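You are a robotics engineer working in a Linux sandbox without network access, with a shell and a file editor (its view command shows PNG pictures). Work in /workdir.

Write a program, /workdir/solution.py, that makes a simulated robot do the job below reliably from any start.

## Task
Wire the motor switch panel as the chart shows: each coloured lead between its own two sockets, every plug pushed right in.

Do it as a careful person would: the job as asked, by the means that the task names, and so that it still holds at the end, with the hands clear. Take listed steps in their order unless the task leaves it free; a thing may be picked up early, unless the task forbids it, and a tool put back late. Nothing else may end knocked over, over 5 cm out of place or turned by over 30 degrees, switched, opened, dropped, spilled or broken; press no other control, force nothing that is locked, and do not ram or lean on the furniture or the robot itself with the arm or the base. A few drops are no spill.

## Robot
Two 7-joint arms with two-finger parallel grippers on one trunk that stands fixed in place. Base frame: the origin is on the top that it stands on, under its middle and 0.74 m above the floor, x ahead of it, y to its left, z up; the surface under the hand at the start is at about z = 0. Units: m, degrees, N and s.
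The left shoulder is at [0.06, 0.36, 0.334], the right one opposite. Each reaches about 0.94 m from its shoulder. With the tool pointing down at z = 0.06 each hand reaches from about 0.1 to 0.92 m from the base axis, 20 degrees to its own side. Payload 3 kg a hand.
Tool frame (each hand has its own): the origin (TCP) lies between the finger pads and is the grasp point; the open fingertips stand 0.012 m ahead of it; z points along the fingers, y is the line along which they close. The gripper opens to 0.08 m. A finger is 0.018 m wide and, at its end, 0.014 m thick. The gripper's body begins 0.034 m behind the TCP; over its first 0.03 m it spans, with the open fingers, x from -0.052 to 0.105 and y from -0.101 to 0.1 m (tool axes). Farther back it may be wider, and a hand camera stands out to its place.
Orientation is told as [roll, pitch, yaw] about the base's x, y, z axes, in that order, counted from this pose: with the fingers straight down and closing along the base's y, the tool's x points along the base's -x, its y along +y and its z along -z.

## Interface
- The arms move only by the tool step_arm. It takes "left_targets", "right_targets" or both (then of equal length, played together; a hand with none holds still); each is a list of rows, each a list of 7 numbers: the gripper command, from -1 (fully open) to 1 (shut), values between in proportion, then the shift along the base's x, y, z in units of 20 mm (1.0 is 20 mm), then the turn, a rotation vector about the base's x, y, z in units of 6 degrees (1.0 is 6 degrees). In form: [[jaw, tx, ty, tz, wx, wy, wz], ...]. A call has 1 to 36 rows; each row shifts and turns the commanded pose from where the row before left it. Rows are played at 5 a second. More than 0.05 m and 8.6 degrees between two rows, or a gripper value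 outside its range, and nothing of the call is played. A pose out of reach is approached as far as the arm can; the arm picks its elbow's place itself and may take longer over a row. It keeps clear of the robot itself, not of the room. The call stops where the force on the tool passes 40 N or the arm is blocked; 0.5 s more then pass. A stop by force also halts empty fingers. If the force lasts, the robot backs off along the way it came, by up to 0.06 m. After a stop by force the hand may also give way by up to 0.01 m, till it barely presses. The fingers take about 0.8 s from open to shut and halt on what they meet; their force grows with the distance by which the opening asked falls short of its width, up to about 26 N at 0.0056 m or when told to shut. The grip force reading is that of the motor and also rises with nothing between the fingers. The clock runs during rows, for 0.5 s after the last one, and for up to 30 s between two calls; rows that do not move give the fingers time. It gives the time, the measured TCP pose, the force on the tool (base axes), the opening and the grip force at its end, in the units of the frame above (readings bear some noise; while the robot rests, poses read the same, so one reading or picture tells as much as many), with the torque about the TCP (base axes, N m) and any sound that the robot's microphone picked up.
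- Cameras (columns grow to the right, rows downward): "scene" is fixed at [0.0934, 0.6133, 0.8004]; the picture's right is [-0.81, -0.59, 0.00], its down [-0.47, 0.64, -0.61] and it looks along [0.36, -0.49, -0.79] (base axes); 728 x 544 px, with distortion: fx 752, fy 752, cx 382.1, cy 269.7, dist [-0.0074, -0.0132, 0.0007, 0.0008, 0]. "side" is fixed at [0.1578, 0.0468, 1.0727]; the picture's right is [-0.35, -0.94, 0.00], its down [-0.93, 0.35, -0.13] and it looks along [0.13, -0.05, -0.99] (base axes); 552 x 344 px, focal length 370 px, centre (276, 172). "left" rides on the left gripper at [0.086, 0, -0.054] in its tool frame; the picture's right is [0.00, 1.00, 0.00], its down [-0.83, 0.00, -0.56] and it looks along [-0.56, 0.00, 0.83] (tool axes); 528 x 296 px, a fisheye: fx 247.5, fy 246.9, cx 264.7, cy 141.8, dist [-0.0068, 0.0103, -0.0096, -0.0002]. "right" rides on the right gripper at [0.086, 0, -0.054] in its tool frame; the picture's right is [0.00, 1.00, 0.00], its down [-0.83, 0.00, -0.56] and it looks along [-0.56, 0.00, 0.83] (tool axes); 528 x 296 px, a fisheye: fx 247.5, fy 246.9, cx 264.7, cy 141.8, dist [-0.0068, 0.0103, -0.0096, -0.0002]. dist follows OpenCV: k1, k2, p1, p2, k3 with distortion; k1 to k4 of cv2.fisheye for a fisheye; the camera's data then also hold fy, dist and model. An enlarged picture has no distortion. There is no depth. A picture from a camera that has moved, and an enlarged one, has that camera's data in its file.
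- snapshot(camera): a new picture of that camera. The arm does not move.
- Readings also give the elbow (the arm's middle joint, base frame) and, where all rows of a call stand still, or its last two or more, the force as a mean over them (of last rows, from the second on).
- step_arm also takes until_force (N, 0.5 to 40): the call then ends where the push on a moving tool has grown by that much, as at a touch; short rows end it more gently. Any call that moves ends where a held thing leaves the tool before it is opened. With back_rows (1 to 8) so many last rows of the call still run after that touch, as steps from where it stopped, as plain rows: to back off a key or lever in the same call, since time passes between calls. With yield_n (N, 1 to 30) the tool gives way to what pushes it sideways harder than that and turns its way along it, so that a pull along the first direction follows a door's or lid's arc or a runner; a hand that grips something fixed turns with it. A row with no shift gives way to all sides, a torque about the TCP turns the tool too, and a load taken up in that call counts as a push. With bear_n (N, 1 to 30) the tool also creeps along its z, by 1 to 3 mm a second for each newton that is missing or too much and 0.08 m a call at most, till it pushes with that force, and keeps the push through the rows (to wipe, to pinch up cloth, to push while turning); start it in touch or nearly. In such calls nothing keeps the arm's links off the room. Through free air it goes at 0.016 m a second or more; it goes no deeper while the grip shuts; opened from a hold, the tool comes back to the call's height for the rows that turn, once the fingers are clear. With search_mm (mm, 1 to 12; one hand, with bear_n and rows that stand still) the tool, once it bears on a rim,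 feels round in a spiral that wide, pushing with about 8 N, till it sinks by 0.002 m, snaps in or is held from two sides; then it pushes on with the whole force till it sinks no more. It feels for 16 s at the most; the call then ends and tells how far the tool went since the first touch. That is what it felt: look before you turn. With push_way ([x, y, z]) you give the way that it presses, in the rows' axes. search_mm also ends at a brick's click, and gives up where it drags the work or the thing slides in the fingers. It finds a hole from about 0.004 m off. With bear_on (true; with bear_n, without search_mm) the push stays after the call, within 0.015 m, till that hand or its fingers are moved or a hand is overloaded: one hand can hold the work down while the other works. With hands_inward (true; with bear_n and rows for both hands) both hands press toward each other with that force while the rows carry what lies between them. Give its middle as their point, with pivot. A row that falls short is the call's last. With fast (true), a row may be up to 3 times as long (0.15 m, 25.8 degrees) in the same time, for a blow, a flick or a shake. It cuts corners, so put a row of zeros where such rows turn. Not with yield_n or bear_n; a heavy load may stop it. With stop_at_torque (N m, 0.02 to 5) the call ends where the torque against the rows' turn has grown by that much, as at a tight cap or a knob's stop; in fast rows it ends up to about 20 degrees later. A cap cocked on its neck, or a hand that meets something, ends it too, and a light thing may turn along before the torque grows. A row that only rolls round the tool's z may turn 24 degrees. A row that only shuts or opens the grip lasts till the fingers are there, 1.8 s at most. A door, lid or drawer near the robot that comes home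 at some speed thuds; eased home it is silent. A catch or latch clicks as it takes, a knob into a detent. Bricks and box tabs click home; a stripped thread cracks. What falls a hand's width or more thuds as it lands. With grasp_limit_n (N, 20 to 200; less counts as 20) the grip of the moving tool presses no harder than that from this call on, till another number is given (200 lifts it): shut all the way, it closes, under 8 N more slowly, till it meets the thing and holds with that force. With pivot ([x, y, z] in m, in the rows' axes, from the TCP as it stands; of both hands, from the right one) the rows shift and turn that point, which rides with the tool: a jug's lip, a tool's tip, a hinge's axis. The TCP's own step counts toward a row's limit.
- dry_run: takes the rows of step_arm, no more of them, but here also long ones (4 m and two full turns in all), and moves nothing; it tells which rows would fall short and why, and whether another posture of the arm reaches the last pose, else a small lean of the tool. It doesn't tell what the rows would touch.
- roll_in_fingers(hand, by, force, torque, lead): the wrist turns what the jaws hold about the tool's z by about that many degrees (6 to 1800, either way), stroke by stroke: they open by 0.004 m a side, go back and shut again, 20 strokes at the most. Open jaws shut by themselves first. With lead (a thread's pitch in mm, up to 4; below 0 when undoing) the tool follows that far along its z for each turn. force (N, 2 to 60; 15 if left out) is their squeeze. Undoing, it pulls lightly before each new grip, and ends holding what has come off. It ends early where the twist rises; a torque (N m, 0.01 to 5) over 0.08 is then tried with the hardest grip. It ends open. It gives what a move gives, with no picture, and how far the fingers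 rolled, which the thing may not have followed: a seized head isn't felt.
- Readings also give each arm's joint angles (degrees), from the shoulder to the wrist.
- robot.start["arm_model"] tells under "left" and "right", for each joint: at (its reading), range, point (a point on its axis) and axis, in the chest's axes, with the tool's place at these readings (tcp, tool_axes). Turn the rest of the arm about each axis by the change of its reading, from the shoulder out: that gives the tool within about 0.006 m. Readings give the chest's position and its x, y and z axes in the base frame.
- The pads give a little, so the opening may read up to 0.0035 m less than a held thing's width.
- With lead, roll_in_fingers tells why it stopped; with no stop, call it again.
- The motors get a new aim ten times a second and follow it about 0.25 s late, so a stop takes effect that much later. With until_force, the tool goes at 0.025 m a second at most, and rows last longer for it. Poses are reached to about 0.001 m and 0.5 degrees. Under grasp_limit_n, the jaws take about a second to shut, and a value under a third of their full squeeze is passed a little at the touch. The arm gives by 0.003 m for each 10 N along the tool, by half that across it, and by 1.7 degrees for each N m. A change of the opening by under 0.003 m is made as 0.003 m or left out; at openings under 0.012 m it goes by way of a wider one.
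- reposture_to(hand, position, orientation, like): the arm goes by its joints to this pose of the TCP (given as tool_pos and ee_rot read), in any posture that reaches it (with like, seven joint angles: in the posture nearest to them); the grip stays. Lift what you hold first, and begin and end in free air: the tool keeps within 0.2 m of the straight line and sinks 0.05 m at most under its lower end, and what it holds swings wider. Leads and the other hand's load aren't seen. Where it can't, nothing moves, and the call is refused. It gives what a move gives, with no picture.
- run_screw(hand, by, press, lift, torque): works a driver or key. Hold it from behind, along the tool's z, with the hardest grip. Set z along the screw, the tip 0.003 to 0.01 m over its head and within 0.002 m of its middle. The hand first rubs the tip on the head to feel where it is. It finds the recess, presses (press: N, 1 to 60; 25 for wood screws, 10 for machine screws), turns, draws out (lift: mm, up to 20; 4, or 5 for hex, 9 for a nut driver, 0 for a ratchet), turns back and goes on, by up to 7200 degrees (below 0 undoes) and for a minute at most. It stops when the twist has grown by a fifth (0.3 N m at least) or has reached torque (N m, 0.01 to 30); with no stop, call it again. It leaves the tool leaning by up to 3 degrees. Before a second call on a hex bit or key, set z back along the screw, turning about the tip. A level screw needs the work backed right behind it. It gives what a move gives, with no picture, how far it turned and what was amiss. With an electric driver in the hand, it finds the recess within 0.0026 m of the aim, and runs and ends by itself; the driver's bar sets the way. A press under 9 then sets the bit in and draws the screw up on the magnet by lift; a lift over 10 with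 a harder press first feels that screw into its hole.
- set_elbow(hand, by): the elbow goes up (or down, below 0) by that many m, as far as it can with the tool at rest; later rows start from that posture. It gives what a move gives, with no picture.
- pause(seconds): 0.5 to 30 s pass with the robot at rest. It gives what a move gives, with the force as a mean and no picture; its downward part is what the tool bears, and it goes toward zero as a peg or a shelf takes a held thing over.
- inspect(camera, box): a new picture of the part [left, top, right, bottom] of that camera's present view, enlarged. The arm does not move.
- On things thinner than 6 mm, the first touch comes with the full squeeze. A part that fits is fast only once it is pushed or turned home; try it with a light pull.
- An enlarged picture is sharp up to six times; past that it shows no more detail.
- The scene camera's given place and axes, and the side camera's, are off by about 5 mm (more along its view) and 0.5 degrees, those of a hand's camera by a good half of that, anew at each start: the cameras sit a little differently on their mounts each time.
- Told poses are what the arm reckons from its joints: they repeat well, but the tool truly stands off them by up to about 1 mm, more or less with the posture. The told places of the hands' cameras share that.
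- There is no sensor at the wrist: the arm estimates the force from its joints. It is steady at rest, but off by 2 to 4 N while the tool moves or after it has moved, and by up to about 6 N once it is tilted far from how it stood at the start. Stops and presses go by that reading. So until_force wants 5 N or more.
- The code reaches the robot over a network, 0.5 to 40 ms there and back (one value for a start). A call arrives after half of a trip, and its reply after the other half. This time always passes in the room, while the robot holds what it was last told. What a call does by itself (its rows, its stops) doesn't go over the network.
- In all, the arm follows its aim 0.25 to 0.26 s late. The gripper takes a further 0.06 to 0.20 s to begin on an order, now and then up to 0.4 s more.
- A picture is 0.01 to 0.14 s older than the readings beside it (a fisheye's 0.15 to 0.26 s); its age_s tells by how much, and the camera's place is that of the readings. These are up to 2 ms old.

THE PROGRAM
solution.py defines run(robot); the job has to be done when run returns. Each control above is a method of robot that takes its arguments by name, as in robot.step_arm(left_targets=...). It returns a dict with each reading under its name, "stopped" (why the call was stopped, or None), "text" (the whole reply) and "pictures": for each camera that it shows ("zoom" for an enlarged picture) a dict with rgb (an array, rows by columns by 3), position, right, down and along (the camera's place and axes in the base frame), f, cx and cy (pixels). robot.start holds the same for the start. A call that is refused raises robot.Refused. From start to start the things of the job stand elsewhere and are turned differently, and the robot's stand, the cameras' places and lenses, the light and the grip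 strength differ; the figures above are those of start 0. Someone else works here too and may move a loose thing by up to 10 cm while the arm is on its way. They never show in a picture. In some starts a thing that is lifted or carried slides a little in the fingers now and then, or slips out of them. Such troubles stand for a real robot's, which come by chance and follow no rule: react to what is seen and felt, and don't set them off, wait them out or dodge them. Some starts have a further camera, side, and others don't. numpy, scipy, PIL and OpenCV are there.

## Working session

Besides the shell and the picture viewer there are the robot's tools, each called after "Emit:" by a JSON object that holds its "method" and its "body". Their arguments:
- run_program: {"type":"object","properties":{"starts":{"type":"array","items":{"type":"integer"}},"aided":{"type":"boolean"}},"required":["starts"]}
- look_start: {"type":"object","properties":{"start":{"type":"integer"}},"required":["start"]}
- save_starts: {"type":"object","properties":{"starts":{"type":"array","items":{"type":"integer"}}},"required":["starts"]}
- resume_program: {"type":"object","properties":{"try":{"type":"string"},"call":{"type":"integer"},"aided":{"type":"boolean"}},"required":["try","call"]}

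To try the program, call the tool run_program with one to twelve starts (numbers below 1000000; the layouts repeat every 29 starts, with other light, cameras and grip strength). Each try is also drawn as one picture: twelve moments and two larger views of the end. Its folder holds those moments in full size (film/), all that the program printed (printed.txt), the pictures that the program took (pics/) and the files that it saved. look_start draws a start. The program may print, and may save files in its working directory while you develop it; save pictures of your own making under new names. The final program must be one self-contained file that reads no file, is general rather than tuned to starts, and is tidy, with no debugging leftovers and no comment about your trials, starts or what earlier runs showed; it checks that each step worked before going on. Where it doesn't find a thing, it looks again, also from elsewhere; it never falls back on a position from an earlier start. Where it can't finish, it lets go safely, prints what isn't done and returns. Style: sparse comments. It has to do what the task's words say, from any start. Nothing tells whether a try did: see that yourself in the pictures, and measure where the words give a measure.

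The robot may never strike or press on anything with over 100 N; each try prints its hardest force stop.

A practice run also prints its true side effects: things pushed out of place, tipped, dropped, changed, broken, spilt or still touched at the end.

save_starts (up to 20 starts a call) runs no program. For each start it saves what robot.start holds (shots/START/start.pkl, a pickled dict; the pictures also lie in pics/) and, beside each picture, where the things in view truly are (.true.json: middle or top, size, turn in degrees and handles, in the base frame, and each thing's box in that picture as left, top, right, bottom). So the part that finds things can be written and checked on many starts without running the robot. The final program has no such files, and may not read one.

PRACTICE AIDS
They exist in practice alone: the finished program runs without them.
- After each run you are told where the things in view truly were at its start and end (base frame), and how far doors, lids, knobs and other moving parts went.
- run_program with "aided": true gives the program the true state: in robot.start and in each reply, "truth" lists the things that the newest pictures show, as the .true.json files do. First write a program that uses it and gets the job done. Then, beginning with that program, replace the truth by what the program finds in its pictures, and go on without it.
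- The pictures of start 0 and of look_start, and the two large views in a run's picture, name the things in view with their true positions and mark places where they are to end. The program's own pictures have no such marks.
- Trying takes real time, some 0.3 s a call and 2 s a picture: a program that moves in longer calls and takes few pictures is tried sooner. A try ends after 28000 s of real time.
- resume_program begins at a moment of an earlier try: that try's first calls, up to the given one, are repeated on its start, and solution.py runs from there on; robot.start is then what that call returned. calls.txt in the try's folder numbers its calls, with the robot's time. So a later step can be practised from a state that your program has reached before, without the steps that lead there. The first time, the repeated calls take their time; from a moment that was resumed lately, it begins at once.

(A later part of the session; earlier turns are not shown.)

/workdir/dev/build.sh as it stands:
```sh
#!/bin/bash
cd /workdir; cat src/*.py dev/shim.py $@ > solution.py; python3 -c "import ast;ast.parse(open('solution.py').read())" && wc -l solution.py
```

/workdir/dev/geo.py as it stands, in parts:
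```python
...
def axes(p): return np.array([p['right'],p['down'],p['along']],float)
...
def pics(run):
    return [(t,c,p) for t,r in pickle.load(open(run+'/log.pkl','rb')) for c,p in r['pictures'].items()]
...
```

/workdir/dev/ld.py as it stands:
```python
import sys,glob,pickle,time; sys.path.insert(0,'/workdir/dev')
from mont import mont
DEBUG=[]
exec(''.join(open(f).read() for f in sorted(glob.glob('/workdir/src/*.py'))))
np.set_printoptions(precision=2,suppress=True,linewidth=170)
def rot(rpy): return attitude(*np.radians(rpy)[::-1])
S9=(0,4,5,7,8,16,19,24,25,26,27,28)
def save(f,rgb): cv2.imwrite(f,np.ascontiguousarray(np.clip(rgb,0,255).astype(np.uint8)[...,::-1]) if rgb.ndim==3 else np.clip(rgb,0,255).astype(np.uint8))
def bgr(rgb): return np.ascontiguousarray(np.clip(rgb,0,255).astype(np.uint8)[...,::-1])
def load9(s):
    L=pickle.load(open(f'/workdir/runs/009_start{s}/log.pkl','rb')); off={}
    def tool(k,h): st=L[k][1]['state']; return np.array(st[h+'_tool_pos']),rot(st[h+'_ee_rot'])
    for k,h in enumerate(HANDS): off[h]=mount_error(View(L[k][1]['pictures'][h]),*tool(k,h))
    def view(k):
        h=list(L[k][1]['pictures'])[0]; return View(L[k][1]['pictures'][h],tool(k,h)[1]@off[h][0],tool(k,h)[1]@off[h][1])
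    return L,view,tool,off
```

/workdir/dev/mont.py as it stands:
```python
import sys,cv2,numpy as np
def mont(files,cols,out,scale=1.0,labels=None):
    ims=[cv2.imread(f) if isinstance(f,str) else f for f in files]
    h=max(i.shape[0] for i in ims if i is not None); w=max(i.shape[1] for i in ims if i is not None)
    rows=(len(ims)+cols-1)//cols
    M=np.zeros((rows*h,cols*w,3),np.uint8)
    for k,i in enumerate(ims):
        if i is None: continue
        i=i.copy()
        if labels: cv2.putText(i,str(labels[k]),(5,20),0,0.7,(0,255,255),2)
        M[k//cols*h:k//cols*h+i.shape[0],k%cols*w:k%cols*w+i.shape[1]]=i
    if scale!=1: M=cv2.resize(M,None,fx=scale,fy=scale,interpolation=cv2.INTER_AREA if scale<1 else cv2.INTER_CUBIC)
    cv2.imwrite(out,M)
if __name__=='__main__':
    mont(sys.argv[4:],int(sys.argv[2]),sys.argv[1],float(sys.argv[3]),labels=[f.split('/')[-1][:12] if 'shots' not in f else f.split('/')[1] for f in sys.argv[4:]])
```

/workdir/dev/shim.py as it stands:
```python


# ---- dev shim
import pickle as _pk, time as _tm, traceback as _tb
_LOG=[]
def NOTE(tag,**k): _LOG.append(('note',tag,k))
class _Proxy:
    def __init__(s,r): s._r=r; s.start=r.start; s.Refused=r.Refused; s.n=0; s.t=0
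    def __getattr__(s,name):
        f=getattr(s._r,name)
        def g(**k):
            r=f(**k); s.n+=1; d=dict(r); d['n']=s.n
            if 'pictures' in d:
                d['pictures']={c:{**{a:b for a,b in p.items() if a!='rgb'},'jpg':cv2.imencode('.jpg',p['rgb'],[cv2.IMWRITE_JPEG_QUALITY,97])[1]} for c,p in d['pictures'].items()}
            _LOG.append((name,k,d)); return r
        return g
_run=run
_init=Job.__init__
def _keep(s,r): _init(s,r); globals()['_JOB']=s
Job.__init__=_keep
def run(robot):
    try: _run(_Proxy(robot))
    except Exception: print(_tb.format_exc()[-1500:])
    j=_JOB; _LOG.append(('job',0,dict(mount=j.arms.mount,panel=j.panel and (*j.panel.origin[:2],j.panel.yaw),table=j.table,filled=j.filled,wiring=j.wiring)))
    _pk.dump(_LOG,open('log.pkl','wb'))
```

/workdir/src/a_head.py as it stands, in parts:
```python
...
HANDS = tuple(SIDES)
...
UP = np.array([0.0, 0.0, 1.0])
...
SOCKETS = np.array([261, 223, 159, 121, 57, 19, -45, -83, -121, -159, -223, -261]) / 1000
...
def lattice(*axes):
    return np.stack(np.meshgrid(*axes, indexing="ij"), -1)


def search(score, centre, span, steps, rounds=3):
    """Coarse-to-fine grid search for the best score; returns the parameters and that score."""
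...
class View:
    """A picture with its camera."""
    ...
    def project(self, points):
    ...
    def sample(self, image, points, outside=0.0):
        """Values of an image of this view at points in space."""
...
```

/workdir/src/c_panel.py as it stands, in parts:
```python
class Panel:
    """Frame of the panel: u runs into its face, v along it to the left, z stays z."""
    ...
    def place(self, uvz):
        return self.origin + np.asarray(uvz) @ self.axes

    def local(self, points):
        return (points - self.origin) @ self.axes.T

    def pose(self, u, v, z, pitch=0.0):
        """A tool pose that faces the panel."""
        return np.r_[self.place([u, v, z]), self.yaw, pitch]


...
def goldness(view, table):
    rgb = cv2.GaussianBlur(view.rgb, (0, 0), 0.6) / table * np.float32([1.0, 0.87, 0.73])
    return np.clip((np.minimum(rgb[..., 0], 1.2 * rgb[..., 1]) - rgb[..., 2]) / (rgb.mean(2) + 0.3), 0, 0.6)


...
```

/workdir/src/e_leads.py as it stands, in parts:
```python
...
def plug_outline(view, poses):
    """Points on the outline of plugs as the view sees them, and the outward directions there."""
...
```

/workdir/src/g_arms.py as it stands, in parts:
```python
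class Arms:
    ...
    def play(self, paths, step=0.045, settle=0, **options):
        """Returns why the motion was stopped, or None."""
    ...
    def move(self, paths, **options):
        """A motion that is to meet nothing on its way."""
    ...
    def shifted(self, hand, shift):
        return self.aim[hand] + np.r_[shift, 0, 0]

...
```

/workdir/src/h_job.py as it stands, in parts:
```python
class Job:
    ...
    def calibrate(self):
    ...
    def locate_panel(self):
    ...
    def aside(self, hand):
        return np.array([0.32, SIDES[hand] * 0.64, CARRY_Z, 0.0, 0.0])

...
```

Emit:
{"method": "run_program", "body": {"starts": [0,4], "aided": true}}

```text
start 0: the program ran to its end; ended at 182 s after 147 calls; force stops 0; side effects: none; picture: runs/010_start0/film.png
truly, at the start (base frame, m): yellow link lead middle [0.267, 0.234, 0.003]; yellow plug middle [0.35, 0.254, 0.006], turned -92.0 degrees; yellow plug middle [0.348, 0.208, 0.006], turned -92.0 degrees; green link lead middle [0.247, 0.145, 0.003]; green plug middle [0.332, 0.151, 0.006], turned -102.0 degrees; green plug middle [0.323, 0.106, 0.006], turned -101.0 degrees; blue link lead middle [0.26, -0.023, 0.003]; blue plug middle [0.379, 0.068, 0.006], turned -99.0 degrees; blue plug middle [0.345, -0.145, 0.006], turned -99.0 degrees; red link lead middle [0.246, -0.251, 0.003]; red plug middle [0.32, -0.208, 0.006], turned -75.0 degrees; red plug middle [0.332, -0.252, 0.006], turned -75.0 degrees; black link lead middle [0.299, -0.327, 0.003]; black plug middle [0.385, -0.325, 0.006], turned -103.0 degrees; black plug middle [0.374, -0.369, 0.006], turned -103.0 degrees; white link lead middle [0.304, 0.38, 0.003]
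truly, at the end (base frame, m): yellow link lead middle [0.326, -0.026, 0.022]; yellow plug middle [0.42, -0.022, 0.05], turned -90.0 degrees; yellow plug middle [0.385, -0.074, 0.006], turned -104.0 degrees; green link lead middle [0.3, -0.462, 0.004]; green plug middle [0.39, -0.45, 0.007], turned -97.0 degrees; green plug middle [0.373, -0.489, 0.006], turned -88.0 degrees; blue link lead middle [0.346, 0.028, 0.021]; blue plug middle [0.42, 0.182, 0.05], turned -90.0 degrees; blue plug middle [0.42, -0.124, 0.05], turned -90.0 degrees; red link lead middle [0.246, -0.251, 0.003]; red plug middle [0.32, -0.208, 0.006], turned -75.0 degrees; red plug middle [0.332, -0.252, 0.006], turned -75.0 degrees; black link lead middle [0.299, -0.327, 0.003]; black plug middle [0.385, -0.325, 0.006], turned -103.0 degrees; black plug middle [0.374, -0.369, 0.006], turned -103.0 degrees; white link lead middle [0.304, 0.38, 0.003]
Trying again: no plug of the yellow lead is in sight and in reach
Trying again: no plug of the yellow lead is in sight and in reach
Trying again: no plug of the yellow lead is in sight and in reach
Trying again: no plug of the yellow lead is in sight and in reach
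Trying again: no plug of the yellow lead is in sight and in reach
Trying again: no plug of the yellow lead is in sight and in reach
Trying again: no plug of the yellow lead is in sight and in reach
Trying again: no plug of the yellow lead is in sight and in reach
Trying again: no plug of the yellow lead is in sight and in reach
3 plugs in

start 4: the program ran to its end; ended at 205 s after 162 calls; force stops 0; side effects: none; picture: runs/010_start4/film.png
truly, at the start (base frame, m): yellow link lead middle [0.214, 0.219, 0.003]; yellow plug middle [0.299, 0.223, 0.006], turned -102.0 degrees; yellow plug middle [0.29, 0.178, 0.006], turned -102.0 degrees; green link lead middle [0.292, 0.142, 0.003]; green plug middle [0.368, 0.181, 0.006], turned -78.0 degrees; green plug middle [0.377, 0.136, 0.006], turned -78.0 degrees; blue link lead middle [0.255, -0.051, 0.003]; blue plug middle [0.344, 0.068, 0.006], turned -84.0 degrees; blue plug middle [0.369, -0.146, 0.006], turned -84.0 degrees; red link lead middle [0.198, -0.109, 0.004]; red plug middle [0.279, -0.08, 0.006], turned -86.0 degrees; red plug middle [0.281, -0.126, 0.006], turned -85.0 degrees; black link lead middle [0.282, -0.241, 0.003]; black plug middle [0.367, -0.236, 0.006], turned -102.0 degrees; black plug middle [0.358, -0.281, 0.006], turned -101.0 degrees; white link lead middle [0.249, 0.319, 0.003]
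truly, at the end (base frame, m): yellow link lead middle [0.329, -0.029, 0.021]; yellow plug middle [0.42, -0.022, 0.05], turned -90.0 degrees; yellow plug middle [0.393, -0.069, 0.006], turned -95.0 degrees; green link lead middle [0.297, 0.442, 0.003]; green plug middle [0.388, 0.459, 0.006], turned -94.0 degrees; green plug middle [0.368, 0.401, 0.006], turned -96.0 degrees; blue link lead middle [0.346, 0.028, 0.022]; blue plug middle [0.42, 0.182, 0.05], turned -90.0 degrees; blue plug middle [0.42, -0.124, 0.05], turned -90.0 degrees; red link lead middle [0.299, -0.465, 0.003]; red plug middle [0.387, -0.45, 0.006], turned -95.0 degrees; red plug middle [0.374, -0.485, 0.006], turned -83.0 degrees; black link lead middle [0.282, -0.241, 0.003]; black plug middle [0.367, -0.236, 0.006], turned -102.0 degrees; black plug middle [0.358, -0.281, 0.006], turned -101.0 degrees; white link lead middle [0.249, 0.319, 0.003]
Trying again: no plug of the yellow lead is in sight and in reach
Trying again: no plug of the yellow lead is in sight and in reach
Trying again: no plug of the yellow lead is in sight and in reach
Trying again: no plug of the yellow lead is in sight and in reach
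Trying again: no plug of the yellow lead is in sight and in reach
Trying again: no plug of the yellow lead is in sight and in reach
Trying again: no plug of the yellow lead is in sight and in reach
Trying again: no plug of the yellow lead is in sight and in reach
Trying again: no plug of the yellow lead is in sight and in reach
3 plugs in
```

```bash
cd /workdir; cat >> dev/ld.py <<'E'
class Log:
    def __init__(s,run):
        s.L=pickle.load(open(f'/workdir/runs/{run}/log.pkl','rb')); s.job=s.L[-1][2]; s.panel=Panel(*s.job['panel']); s.pics=[]; st=None
        for i,(name,k,d) in enumerate(s.L):
            if name in('step_arm','pause'): st=d
            if name in('snapshot','inspect'): s.pics.append((i,name,k['camera'],d,st))
    def frame(s,st,h): return np.array(st[h+'_tool_pos']),rot(st[h+'_ee_rot'])
    def view(s,p):
        i,name,h,d,st=p; pic=dict(list(d['pictures'].values())[0]); pic['rgb']=cv2.imdecode(pic['jpg'],1)
        return View(pic,*s.job['mount'][h]@s.frame(st,h)[1].T)
    def uvz(s,p): return (s.panel.local(np.array(p[:3]))*1000).round(1)
    def truth(s,d,col): return [f"{s.uvz(t['centre']).round(0)}y{t['yaw']+90:.0f}t{t['tilt']}" for t in d.get('truth',[]) if t['name']==col+' plug']
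    def story(s,verbose=False):
        col=None; last=None
        for i,(name,k,d) in enumerate(s.L):
            if name!='note' and name!='job': last=d
            if name=='step_arm': st=d
            if name=='step_arm' and (d['stopped'] and 'until_force' not in k or d.get('heard') not in (None,'snap')): print('     #',d['n'],'STOP/heard',str(d['stopped'])[:90],d.get('heard'))
            if name=='note':
                if k=='plan': col=d['colour']; hand=d['hand']; print(f"#{last['n']} t={st['time_s']:.0f}",col,'park' if d['park'] else f"-> {d['socket']}",hand,'plug',s.uvz(d['plug']),round(np.degrees(d['plug'][3])),'pitch',d['grasp'][4],'goal',s.uvz(d['goal']).round(0))
                elif k=='fit':
                    p,ax=d['frame']; e=(d['plug'][:3]-p-ax@d['held'][0])*1000
                    T=[t for t in last.get('truth',[]) if t['name']==col+' plug']; tr=''
                    if T: t=min(T,key=lambda t:np.linalg.norm(t['centre']-d['plug'][:3])); tr=f"err {(d['plug'][:3]-t['centre'])*1000} tilt {t['tilt']} yaw {t['yaw']+90:.0f}"
                    print(f"     #{last['n']} fit d={e.round(1)} rise {np.degrees(d['plug'][4]):.1f} q {d['quality']:.2f} ring {(s.uvz(d['ring'])-[0,SOCKETS[d['socket']]*1000,50])[1:].round(1)} {d['clarity']:.2f}",tr)
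                elif k in('enter','push','search'): print('      ',k,round(d['depth']*1000,1),d.get('snapped',''),'F',st[hand+'_force'],'w',st[hand+'_gripper_width'])
                else: print('     #',last and last['n'],k,d)
E
cat > dev/story.py <<'E'
exec(open('/workdir/dev/ld.py').read())
for r in sys.argv[1:]: print('==',r); Log(r).story()
E
cat > dev/maps.py <<'E'
# usage: maps.py run [first last]: rectified surveys
exec(open('/workdir/dev/ld.py').read())
def surveys(G):
    out=[]
    for a,b in zip(G.pics,G.pics[1:]):
        if a[1]==b[1]=='snapshot' and a[2]=='left' and b[2]=='right' and b[0]==a[0]+1 and abs(a[4]['left_ee_rot'][1]-24)<2: out.append((a,b))
    return out
def rect(G,a,b,res=0.0015,u=(0.12,-0.3),v=0.6):
    g=G.panel.place(lattice(np.arange(u[0],u[1],-res),np.arange(v,-v,-res),[0.006])[:,:,0]); A,B=G.view(a),G.view(b)
    return bgr(1.25*np.where((G.panel.local(g)[...,1]>0.09)[...,None],A.sample(A.rgb,g),B.sample(B.rgb,g)))
if __name__=='__main__':
    ims=[];lab=[]
    for arg in sys.argv[1:]:
        run,_,sel=arg.partition(':'); G=Log(run); S=surveys(G); idx=eval(f'list(range(len(S)))[{sel or ":"}]'); idx=idx if isinstance(idx,list) else [idx]
        for i in idx: ims.append(rect(G,*S[i])); lab.append(f"{run[4:]} {i} #{S[i][0][3]['n']}")
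    mont(ims,2,'/workdir/tmp/a.png',1,lab)
E
python3 dev/story.py 010_start0 010_start4 | grep -v trouble; python3 dev/maps.py 010_start0:0:6 010_start4:2:6
```

```text
== 010_start0
#12 t=13 yellow park left plug [-77.7 293.3   6. ] -2 pitch 0.0 goal [-45. 530.  14.]
#25 t=36 green park right plug [-95.7 190.7   6. ] -12 pitch 0.0 goal [ -45. -410.   14.]
#38 t=66 blue -> 7 right plug [ -84.3 -104.7    6. ] -8 pitch 0.0 goal [-41. -83.  47.]
     #45 fit d=[ 0.2  0.3 -0.6] rise 0.4 q 0.90 ring [1.8 0. ] 0.48 err [ 0.03  0.45 -0.34] tilt 90 yaw 0
       enter 2.6  F [-0.3, -1.8, 0.0] w 0.0108
     #51 fit d=[ 0.2 -0.  -0.2] rise 0.6 q 0.90 ring [0.7 0.5] 0.47 err [ 0.19  0.66 -1.14] tilt 90 yaw 0
       enter 8.3  F [-3.7, -1.6, -2.1] w 0.0108
       push 18.7 True F [-24.8, -5.5, 1.3] w 0.0108
#62 t=93 blue -> 1 left plug [-48.3 107.7   6. ] -9 pitch -0.2 goal [-43. 223.  49.]
     #69 fit d=[ 0.3  0.4 -0.8] rise 0.9 q 0.79 ring [-0.5 -1.3] 0.44 err [-0.77  1.61 -0.95] tilt 90 yaw -1
       enter 2.2  F [2.5, 1.0, -0.1] w 0.0104
     #74 fit d=[ 0.5  0.2 -0.2] rise 2.6 q 0.78 ring [-0.1 -1.1] 0.44 err [ 0.41  1.2  -1.21] tilt 92 yaw 0
       enter 9.2  F [-4.2, 2.3, -0.1] w 0.0101
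       push 18.3 True F [-20.8, 2.6, 6.1] w 0.0101
#84 t=119 yellow -> 5 left plug [-41.  529.3   6. ] -1 pitch 0.0 goal [-41.  19.  47.]
     #92 fit d=[ 0.2  0.2 -0.6] rise -2.5 q 0.93 ring [ 0.6 -0.2] 0.53 err [ 0.    0.97 -1.48] tilt 87 yaw 0
       enter 7.2  F [-6.0, 1.9, 0.0] w 0.0108
       push 18.1 True F [-22.2, 6.0, 3.6] w 0.0108
== 010_start4
#12 t=12 red park right plug [-150.3  -40.     6. ] 5 pitch 0.0 goal [ -45. -410.   14.]
#31 t=39 yellow park right plug [-129.3  264.7    6. ] -13 pitch 0.0 goal [ -45. -500.   14.]
#44 t=70 green park left plug [-62. 222.   6.] 12 pitch 0.0 goal [-45. 500.  14.]
#57 t=94 blue -> 7 right plug [ -60.7 -106.     6. ] 6 pitch 0.0 goal [-41. -83.  47.]
     #64 fit d=[ 0.4  0.2 -0.3] rise 0.3 q 0.91 ring [ 2.6 -0.1] 0.43 err [ 0.02  0.89 -0.73] tilt 90 yaw 0
       enter 9.0  F [-3.8, -1.6, -0.3] w 0.0105
       push 20.0 True F [-23.8, -1.7, 3.6] w 0.0105
#75 t=114 blue -> 1 left plug [-85.3 109.3   6. ] 4 pitch 0.0 goal [-41. 223.  47.]
     #82 fit d=[ 0.3  0.6 -0.5] rise 0.9 q 0.85 ring [ 0.6 -1.5] 0.38 err [ 0.73  1.57 -0.34] tilt 90 yaw 0
       enter 4.0  F [-2.3, 1.1, 0.5] w 0.0105
     #88 fit d=[ 0.4 -0.2 -0.3] rise 2.0 q 0.86 ring [ 1.8 -0.3] 0.37 err [ 1.37  1.19 -1.5 ] tilt 91 yaw 0
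       enter 9.4  F [-3.1, -1.4, 0.5] w 0.0105
       push 18.5 True F [-22.5, 0.6, 6.8] w 0.0105
#99 t=141 yellow -> 5 right plug [ -39.  -502.7    6. ] -5 pitch 0.0 goal [-41.  19.  47.]
     #107 fit d=[-0.1  0.7 -0.7] rise -2.5 q 0.92 ring [-0.3 -0.2] 0.40 err [ 0.48  0.97 -0.47] tilt 87 yaw 1
       enter 9.4  F [-4.8, 5.0, -0.7] w 0.0105
       push 19.8 True F [-23.5, 5.2, 2.5] w 0.0105
```

View /workdir/tmp/a.png

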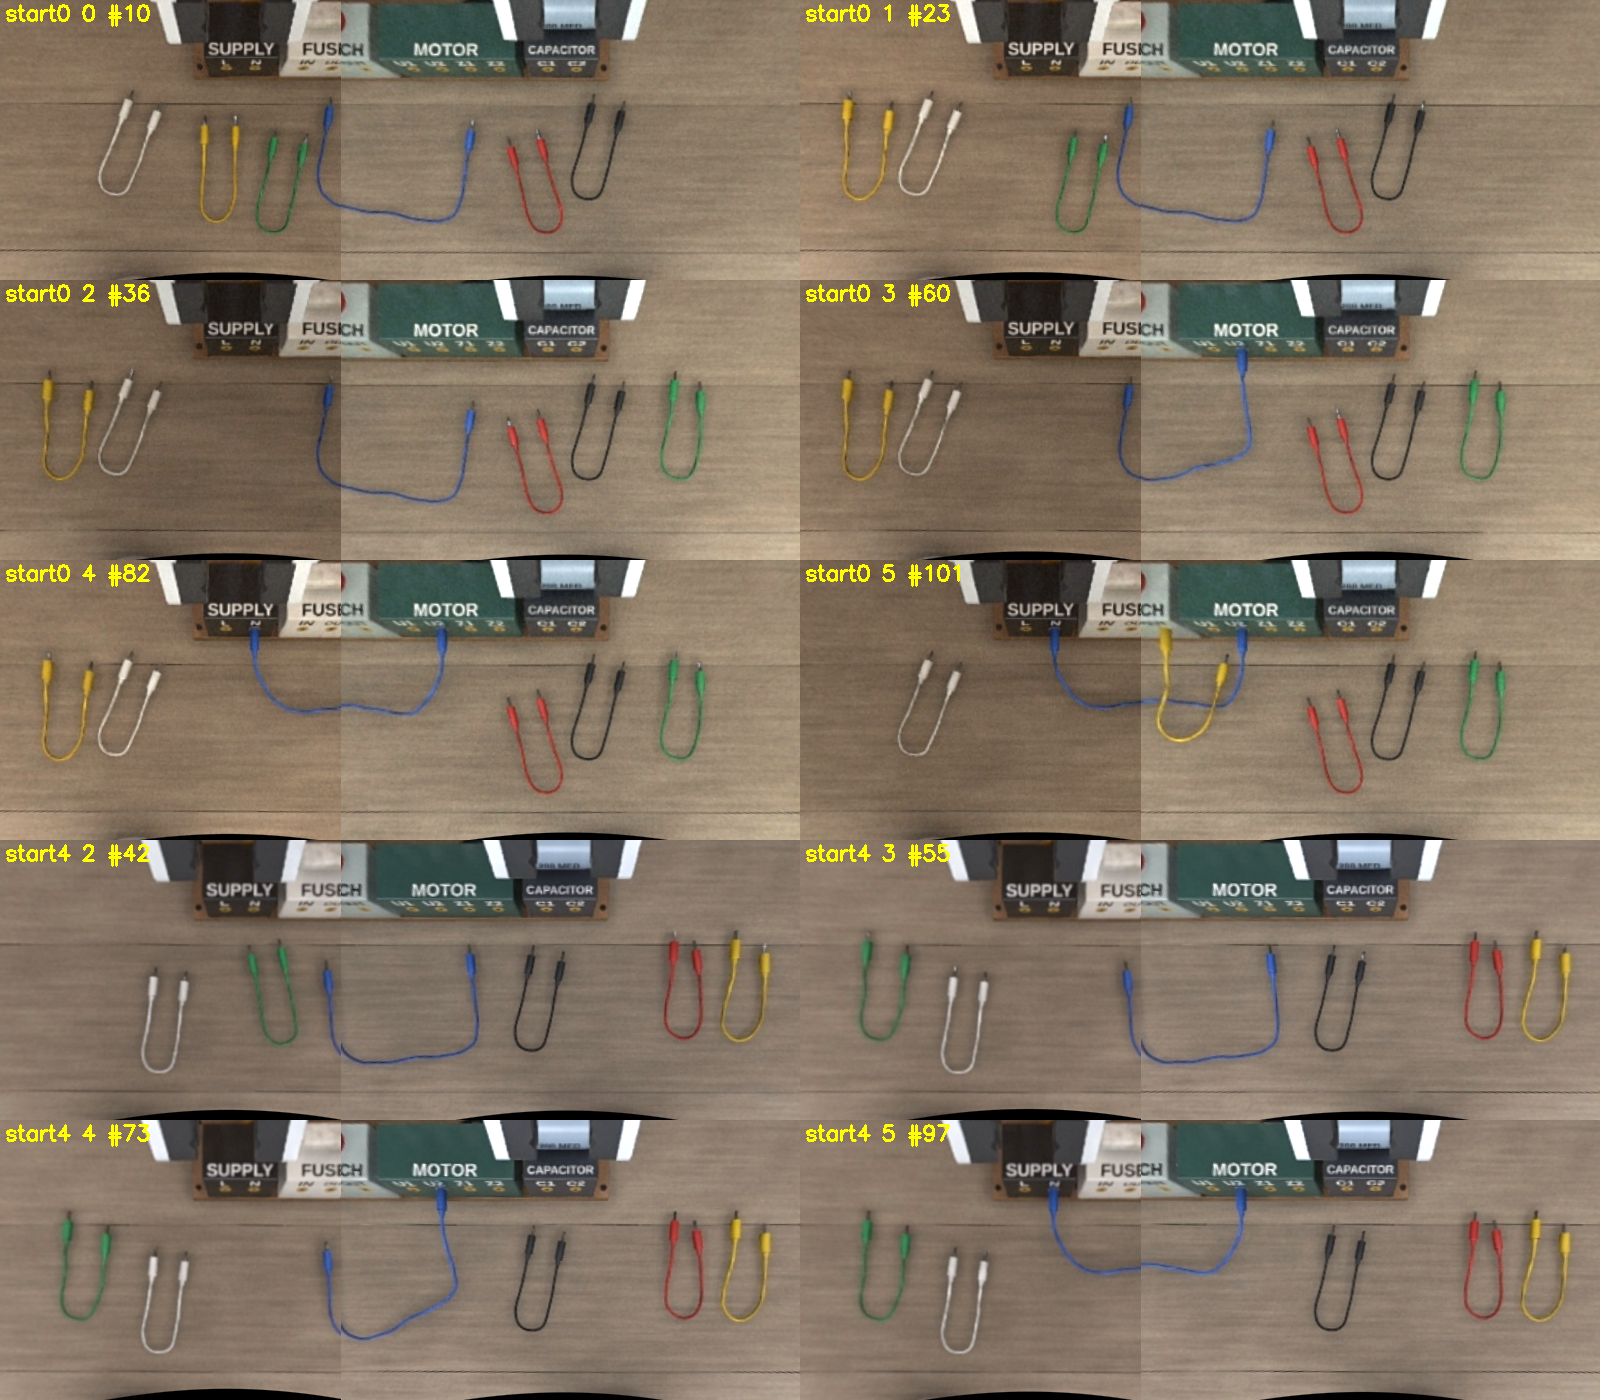

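```bash
cd /workdir; cat > dev/raw.py <<'E'
exec(open('/workdir/dev/ld.py').read())
G=Log(sys.argv[1]); h=sys.argv[2]; a,b=int(sys.argv[3]),int(sys.argv[4]); col=sys.argv[5] if len(sys.argv)>5 else None
for name,k,d in G.L:
    if name in('note','job') or not a<=d['n']<=b: continue
    if name=='step_arm':
        rows=np.array(k.get(h+'_targets',[[0]*7]))
        print(d['n'],f"t{d['time_s']:.1f}",len(rows),'sum',(G.panel.axes@rows[:,1:4].sum(0)*20).round(1),{a:b for a,b in k.items() if 'targets' not in a},'->',G.uvz(d[h+'_tool_pos']),d[h+'_ee_rot'],'F',d[h+'_force'],'w',d[h+'_gripper_width'],(d['stopped'] or '')[:150],d.get('heard',''))
    elif name=='dry_run': print(d['n'],'dry',d['text'][:300])
    else:
        p=list(d['pictures'].values())[0]; print(d['n'],name,k['camera'],G.uvz(p['position']),p['age_s'],col and G.truth(d,col))
E
python3 dev/raw.py 010_start0 right 43 58 blue; python3 dev/raw.py 010_start0 left 85 102 yellow;  python3 dev/raw.py 010_start4 left 80 93 blue
```

```text
43 t73.3 1 sum [0. 0. 0.] {} -> [ -88.9 -103.2   13.4] [0.0, 0.3, -8.9] F [0.0, 0.2, 0.2] w 0.0108  
44 t75.8 10 sum [49.1 21.  33.2] {} -> [-39.7 -82.4  46.6] [0.0, -0.1, 0.1] F [-1.1, -0.5, -0.2] w 0.0108  
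45 inspect right [-125.5  -81.6  100.3] 0.175 ['[-50. 109.   6.]y-9t90', '[-35. -82.  39.]y0t90']
46 t77.2 3 sum [ 6.5  1.5 10.8] {} -> [-33.5 -81.2  57.4] [0.1, 0.5, 0.1] F [-1.0, -1.1, 0.1] w 0.0108  
47 t77.9 1 sum [-1.  -0.3  0.7] {} -> [-34.6 -81.5  58.2] [0.1, 0.5, 0.1] F [-0.4, -1.1, 0.1] w 0.0108  
48 t79.3 5 sum [14.  0.  0.] {'until_force': 13} -> [-27.9 -82.1  57.6] [0.0, 0.7, -0.1] F [-0.3, -1.8, 0.0] w 0.0108 stopped in row 4 (right hand): the force on the tool changed by as much as was asked; the commanded pose now lies on the row's line, as far along as t 
49 t80.2 2 sum [-10.6  -0.    0. ] {} -> [-38.  -81.   58.3] [0.0, 0.6, -0.1] F [0.6, -0.5, -1.0] w 0.0108  
50 t81.5 4 sum [ -2.6  -0.9 -10.4] {} -> [-40.7 -82.2  48. ] [-0.1, 0.0, 0.4] F [-0.6, 0.1, -0.1] w 0.0108  
51 inspect right [-126.5  -81.8  101.8] 0.188 ['[-50. 109.   6.]y-9t90', '[-36. -82.  41.]y0t90']
52 t82.8 3 sum [ 6.4  0.4 11.5] {} -> [-33.9 -82.1  58.7] [-0.1, 0.0, 0.4] F [-0.5, -0.6, -0.7] w 0.0108  
53 t83.5 1 sum [-0.8 -0.6 -0.3] {} -> [-34.9 -82.5  58.8] [-0.1, 0.0, 0.4] F [-0.6, -0.7, -0.7] w 0.0108  
54 t85.0 5 sum [14.  0.  0.] {'until_force': 13} -> [-22.3 -83.   57.5] [0.2, 0.6, 0.4] F [-3.7, -1.6, -2.1] w 0.0108  
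55 t86.8 6 sum [16.8  0.   0. ] {'until_force': 38} -> [-11.8 -83.   57.3] [-0.1, 1.3, 0.4] F [-24.8, -5.5, 1.3] w 0.0108  snap
56 t87.7 2 sum [-6.2  0.   0. ] {} -> [-11.8 -83.1  57.2] [0.0, 0.9, 0.3] F [-5.5, -2.7, -3.8] w 0.0108  
57 t89.0 1 sum [0. 0. 0.] {} -> [-11.8 -83.   57.2] [0.0, 1.0, 0.3] F [0.1, -0.8, -0.1] w 0.0209  
58 t90.1 3 sum [ 0.  0. 30.] {} -> [-10.5 -82.6  88.4] [-0.1, 0.3, 0.3] F [-0.1, -1.0, -1.0] w 0.0209  
85 t122.7 11 sum [  14.   279.6 -195. ] {} -> [-56.4 530.  105.2] [0.0, 0.2, -0.9] F [1.2, 0.5, 0.3] w 0.0202  
86 snapshot left [-141.3  531.4  159.4] 0.186 ['[-40. 530.   6.]y-2t87', '[-56. 468.   6.]y-9t90']
87 t124.4 4 sum [ 10.    0.  -74.8] {} -> [-45.4 530.2  30.3] [0.0, 0.4, -2.7] F [1.9, -0.6, 0.4] w 0.0202  
88 t125.7 4 sum [ -0.6  -0.6 -17.1] {'until_force': 10} -> [-46.1 529.5  13.4] [0.0, 0.4, -2.7] F [1.6, -0.4, 0.4] w 0.0202  
89 t126.8 1 sum [0. 0. 0.] {} -> [-46.2 529.5  13.5] [0.0, 0.3, -2.7] F [1.4, -0.6, 0.8] w 0.0108  
90 t134.5 36 sum [  21.6 -510.   298.2] {} -> [-24.5  18.5 311.5] [0.2, 0.1, 0.1] F [0.3, -1.1, 0.3] w 0.0108  
91 t139.0 20 sum [ -16.     0.  -264.1] {} -> [-40.3  19.2  46.6] [0.1, 0.4, 0.2] F [1.0, 1.0, 1.1] w 0.0108  
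92 inspect left [-125.3   19.   100.8] 0.204 ['[-35.  18.  40.]y0t87', '[-61.  -8.   6.]y5t89']
93 t140.4 3 sum [ 5.2  0.4 10.2] {} -> [-34.5  19.7  57.7] [0.0, -2.4, 0.2] F [0.0, -0.6, -1.1] w 0.0108  
94 t141.1 1 sum [-1.3 -0.3 -0.2] {} -> [-36.7  19.5  57.4] [0.0, -2.4, 0.1] F [0.7, 0.3, -0.9] w 0.0108  
95 t142.6 5 sum [14.  0.  0.] {'until_force': 13} -> [-24.6  19.2  56.6] [0.2, -2.2, 0.2] F [-6.0, 1.9, 0.0] w 0.0108  
96 t144.3 6 sum [17.3  0.   0. ] {'until_force': 38} -> [-13.6  19.2  56.3] [0.5, -1.7, 0.0] F [-22.2, 6.0, 3.6] w 0.0108  snap
97 t145.2 2 sum [-6.8 -0.   0. ] {} -> [-13.7  19.3  56.2] [0.1, -2.0, 0.1] F [-6.6, 2.3, -0.5] w 0.0108  
98 t146.6 1 sum [0. 0. 0.] {} -> [-13.6  19.3  56.2] [0.1, -1.9, 0.1] F [0.8, 0.8, -0.5] w 0.0209  
99 t147.7 3 sum [ 0.  0. 30.] {} -> [-11.6  19.5  87.5] [0.3, -2.4, 0.2] F [-0.2, 0.0, -1.3] w 0.0209  
100 t150.4 11 sum [-57.4 230.9 212.8] {} -> [-69.5 250.3 299.8] [0.2, 24.1, 0.4] F [1.8, 0.4, -0.6] w 0.0209  
101 snapshot left [-125.4  249.7  383.8] 0.187 ['[-9. 18. 50.]y0t90', '[-44. -34.   6.]y-14t88']
102 snapshot right [-126.1 -248.5  384.6] 0.192 ['[-9. 18. 50.]y0t90', '[-44. -34.   6.]y-14t88']
80 t121.7 1 sum [0. 0. 0.] {} -> [-90.  110.5  13.2] [0.1, 0.2, 4.7] F [-1.4, -0.2, 0.6] w 0.0105  
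81 t124.8 13 sum [ 49.  113.3  33.4] {} -> [-41.  223.7  46.3] [0.3, -0.1, -0.2] F [-2.0, 1.4, -0.4] w 0.0105  
82 inspect left [-127.9  223.9  100. ] 0.216 ['[-36. 223.  39.]y0t90', '[ -9. -82.  50.]y0t90']
83 t126.2 3 sum [ 5.5 -0.1  9.1] {} -> [-35.6 223.5  55.9] [0.0, 0.6, -0.2] F [-1.6, -0.1, -1.1] w 0.0105  
84 t126.9 1 sum [ 0.1 -0.5  0.3] {} -> [-35.5 223.6  55.9] [0.0, 0.6, -0.2] F [-1.6, -0.2, -1.1] w 0.0105  
85 t128.3 5 sum [14. -0.  0.] {'until_force': 13} -> [-27.5 223.6  56.8] [0.0, 0.6, -0.1] F [-2.3, 1.1, 0.5] w 0.0105 stopped in row 4 (left hand): the force on the tool changed by as much as was asked; the commanded pose now lies on the row's line, as far along as th 
86 t129.2 2 sum [-12.  -0.   0.] {} -> [-40.3 223.1  55.8] [-0.1, 0.6, -0.2] F [-1.3, 0.7, 0.1] w 0.0105  
87 t130.3 3 sum [-1.5 -0.6 -9.6] {} -> [-41.7 222.5  46.5] [0.1, 0.2, -0.1] F [-2.9, 0.8, 1.4] w 0.0105  
88 inspect left [-128.3  222.6  100.6] 0.239 ['[-37. 222.  40.]y0t91', '[ -9. -82.  50.]y0t90']
89 t131.6 3 sum [ 5.3  1.3 10.6] {} -> [-36.5 223.8  57.3] [-0.1, 2.1, -0.2] F [-2.6, -0.1, 1.5] w 0.0105  
90 t132.3 1 sum [0.8 0.6 0.6] {} -> [-35.4 224.3  57.3] [-0.1, 2.1, -0.1] F [-1.3, 0.2, 1.7] w 0.0105  
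91 t133.8 5 sum [14. -0.  0.] {'until_force': 13} -> [-22.2 224.   57.6] [-0.1, 2.2, -0.2] F [-3.1, -1.4, 0.5] w 0.0105  
92 t135.3 5 sum [15.2  0.   0. ] {'until_force': 38} -> [-13. 224.  57.] [0.0, 2.9, -0.3] F [-22.5, 0.6, 6.8] w 0.0105  snap
93 t136.2 2 sum [-6.4  0.   0. ] {} -> [-13.1 224.1  56.9] [-0.1, 2.4, -0.2] F [-2.2, -1.5, -1.3] w 0.0105  
```

```bash
cd /workdir; cat > dev/x1.py <<'E'

def _run(robot):
    j=Job(robot); j.calibrate(); j.locate_panel(); a=j.arms; P=j.panel; a.opening=dict.fromkeys(HANDS,0.012); h='right'
    a.move({h:[P.pose(-0.08,0,0.15)],'left':[j.aside('left')]})
    for v,z,p in ((0,0.016,0),(0,0.026,0),(0,0.036,0),(0,0.042,0),(0,0.016,-0.25),(-0.24,0.058,0),(0.04,0.058,0),(0.14,0.058,0)):
        if z>0.05: a.move({h:[a.shifted(h,0.03*UP),P.pose(-0.07,v,0.1,p)]})
        a.move({h:[P.pose(-0.07,v,z,p)]})
        s=a.play({h:[P.pose(-0.012 if z>0.05 else -0.02,v,z,p)]},step=0.003,until_force=5)
        print(v,z,p,bool(s),(P.local(a.frame(h)[0])*1000).round(1),a.state['right_force'],a.state['right_ft_torque'])
        a.move({h:[P.pose(-0.07,v,z,p)]})
    a.move({h:[P.pose(-0.07,0,0.2,0),np.array([0.5,-0.05,0.3,0,0])]})
    a.move({'left':[np.array([0.5,0.4,0.36,-1.57,0]),np.array([0.5,0.22,0.36,-1.57,-0.8])]},settle=2)
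    a.view('left'); a.view('left',[180,60,350,230])
E
dev/build.sh dev/x1.py
```

```text
933 solution.py
```

Emit:
{"method": "run_program", "body": {"starts": [0], "aided": true}}

```text
start 0: the program ran to its end; ended at 64 s after 38 calls; force stops 0; side effects: none; picture: runs/011_start0/film.png
truly, at the start (base frame, m): yellow link lead middle [0.267, 0.234, 0.003]; yellow plug middle [0.35, 0.254, 0.006], turned -92.0 degrees; yellow plug middle [0.348, 0.208, 0.006], turned -92.0 degrees; green link lead middle [0.247, 0.145, 0.003]; green plug middle [0.332, 0.151, 0.006], turned -102.0 degrees; green plug middle [0.323, 0.106, 0.006], turned -101.0 degrees; blue link lead middle [0.26, -0.023, 0.003]; blue plug middle [0.379, 0.068, 0.006], turned -99.0 degrees; blue plug middle [0.345, -0.145, 0.006], turned -99.0 degrees; red link lead middle [0.246, -0.251, 0.003]; red plug middle [0.32, -0.208, 0.006], turned -75.0 degrees; red plug middle [0.332, -0.252, 0.006], turned -75.0 degrees; black link lead middle [0.299, -0.327, 0.003]; black plug middle [0.385, -0.325, 0.006], turned -103.0 degrees; black plug middle [0.374, -0.369, 0.006], turned -103.0 degrees; white link lead middle [0.304, 0.38, 0.003]
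truly, at the end (base frame, m): yellow link lead middle [0.267, 0.234, 0.003]; yellow plug middle [0.35, 0.254, 0.006], turned -92.0 degrees; yellow plug middle [0.348, 0.208, 0.006], turned -92.0 degrees; green link lead middle [0.247, 0.145, 0.003]; green plug middle [0.332, 0.151, 0.006], turned -102.0 degrees; green plug middle [0.323, 0.106, 0.006], turned -101.0 degrees; blue link lead middle [0.26, -0.023, 0.003]; blue plug middle [0.379, 0.068, 0.006], turned -99.0 degrees; blue plug middle [0.345, -0.145, 0.006], turned -99.0 degrees; red link lead middle [0.246, -0.251, 0.003]; red plug middle [0.32, -0.208, 0.006], turned -75.0 degrees; red plug middle [0.332, -0.252, 0.006], turned -75.0 degrees; black link lead middle [0.299, -0.327, 0.003]; black plug middle [0.385, -0.325, 0.006], turned -103.0 degrees; black plug middle [0.374, -0.369, 0.006], turned -103.0 degrees; white link lead middle [0.304, 0.38, 0.003]
0 0.016 0 True [-50.5  -0.9  16.2] [-0.7, 0.4, 0.3] [0.0, -0.08, 0.05]
0 0.026 0 True [-50.3   0.4  25.9] [-1.8, -1.1, 0.5] [0.05, -0.05, 0.07]
0 0.036 0 True [-50.7  -0.3  35.7] [-0.8, -0.1, 0.5] [0.1, -0.03, 0.04]
0 0.042 0 False [-21.3  -0.3  42.1] [0.1, 0.2, 0.1] [-0.05, 0.08, 0.09]
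0 0.016 -0.25 True [-37.9  -0.1  16. ] [-1.7, 0.5, -0.7] [0.03, -0.2, 0.02]
-0.24 0.058 0 True [ -20.8 -239.6   58.4] [-1.0, -0.2, 0.0] [0.03, 0.0, 0.0]
0.04 0.058 0 False [-12.3  39.2  57.4] [-1.3, -0.2, -0.5] [0.13, -0.06, 0.15]
0.14 0.058 0 False [-12.  139.1  57.7] [-0.4, 0.1, 0.2] [-0.06, 0.0, 0.01]
```

```bash
cd /workdir; cat > tmp/t.py <<'E'
exec(open('dev/ld.py').read())
ims=[]
for run in ('010_start0','010_start4'):
    G=Log(run)
    for p in G.pics:
        if p[1]!='inspect': continue
        v=G.view(p); d=G.L[p[0]+1][2]; im=bgr(v.rgb*1.3)
        pts,_=plug_outline(v,d['plug'][None])
        for uv in v.project(pts[0]): cv2.circle(im,(int(uv[0]),int(uv[1])),2,(0,255,0),-1)
        g=goldness(v,G.job['table'][p[2]])
        tt=np.linspace(0,2*np.pi,32,endpoint=False)[:,None]; circ=np.cos(tt)*G.panel.left+np.sin(tt)*UP
        def sc(q,ri=None):
            c=G.panel.place(q[:,:3])[:,None]; r=q[:,3,None,None]
            return (v.sample(g,c+(r-0.0004)*circ)-v.sample(g,c+(r+0.0004)*circ)).mean(1)
        q,s=search(sc,[0,SOCKETS[d['socket']],0.05,0.0075],[0,0.004,0.004,0.0006],[1,17,17,7],4)
        c=G.panel.place(q[:3]); rr=np.arange(0,40)*2.5e-4
        prof=v.sample(g,c+rr[:,None,None]*circ).mean(1)
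        print(run,p[3]['n'],(q-[0,SOCKETS[d['socket']],0.05,0])*1000,round(s,2),prof[8:14],prof[27:33])
        for uv in v.project(c+q[3]*circ): cv2.circle(im,(int(uv[0]),int(uv[1])),1,(255,0,255),-1)
        ims.append(im)
mont(ims[:8],4,'tmp/a.png',0.9)
E
python3 tmp/t.py
```

```text
010_start0 45 [ 0.    0.35 -0.41  7.48] 0.49 [0.   0.   0.   0.   0.1  0.33] [0.52 0.52 0.47 0.3  0.06 0.02]
010_start0 51 [ 0.    0.26 -0.43  7.49] 0.47 [0.   0.   0.   0.01 0.12 0.33] [0.51 0.5  0.45 0.29 0.06 0.02]
010_start0 69 [ 0.    0.67 -0.44  7.48] 0.42 [0.   0.   0.   0.01 0.14 0.36] [0.56 0.56 0.48 0.36 0.18 0.12]
010_start0 74 [ 0.    0.56 -0.24  7.47] 0.4 [0.   0.   0.   0.01 0.14 0.37] [0.56 0.55 0.48 0.36 0.19 0.13]
010_start0 92 [ 0.    0.56 -0.81  7.52] 0.49 [0.15 0.11 0.04 0.05 0.2  0.41] [0.56 0.56 0.51 0.29 0.1  0.05]
010_start4 64 [0.   1.11 0.07 7.5 ] 0.44 [0.   0.   0.   0.   0.1  0.32] [0.49 0.49 0.45 0.29 0.08 0.03]
010_start4 82 [ 0.    1.46 -0.07  7.54] 0.38 [0.01 0.   0.   0.   0.07 0.27] [0.5  0.49 0.45 0.33 0.17 0.1 ]
010_start4 88 [ 0.    1.11 -0.31  7.55] 0.37 [0.   0.   0.   0.   0.08 0.28] [0.48 0.48 0.44 0.32 0.16 0.09]
010_start4 107 [ 0.    1.31 -0.06  7.55] 0.44 [0.21 0.17 0.09 0.08 0.19 0.39] [0.53 0.53 0.49 0.33 0.14 0.07]
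```

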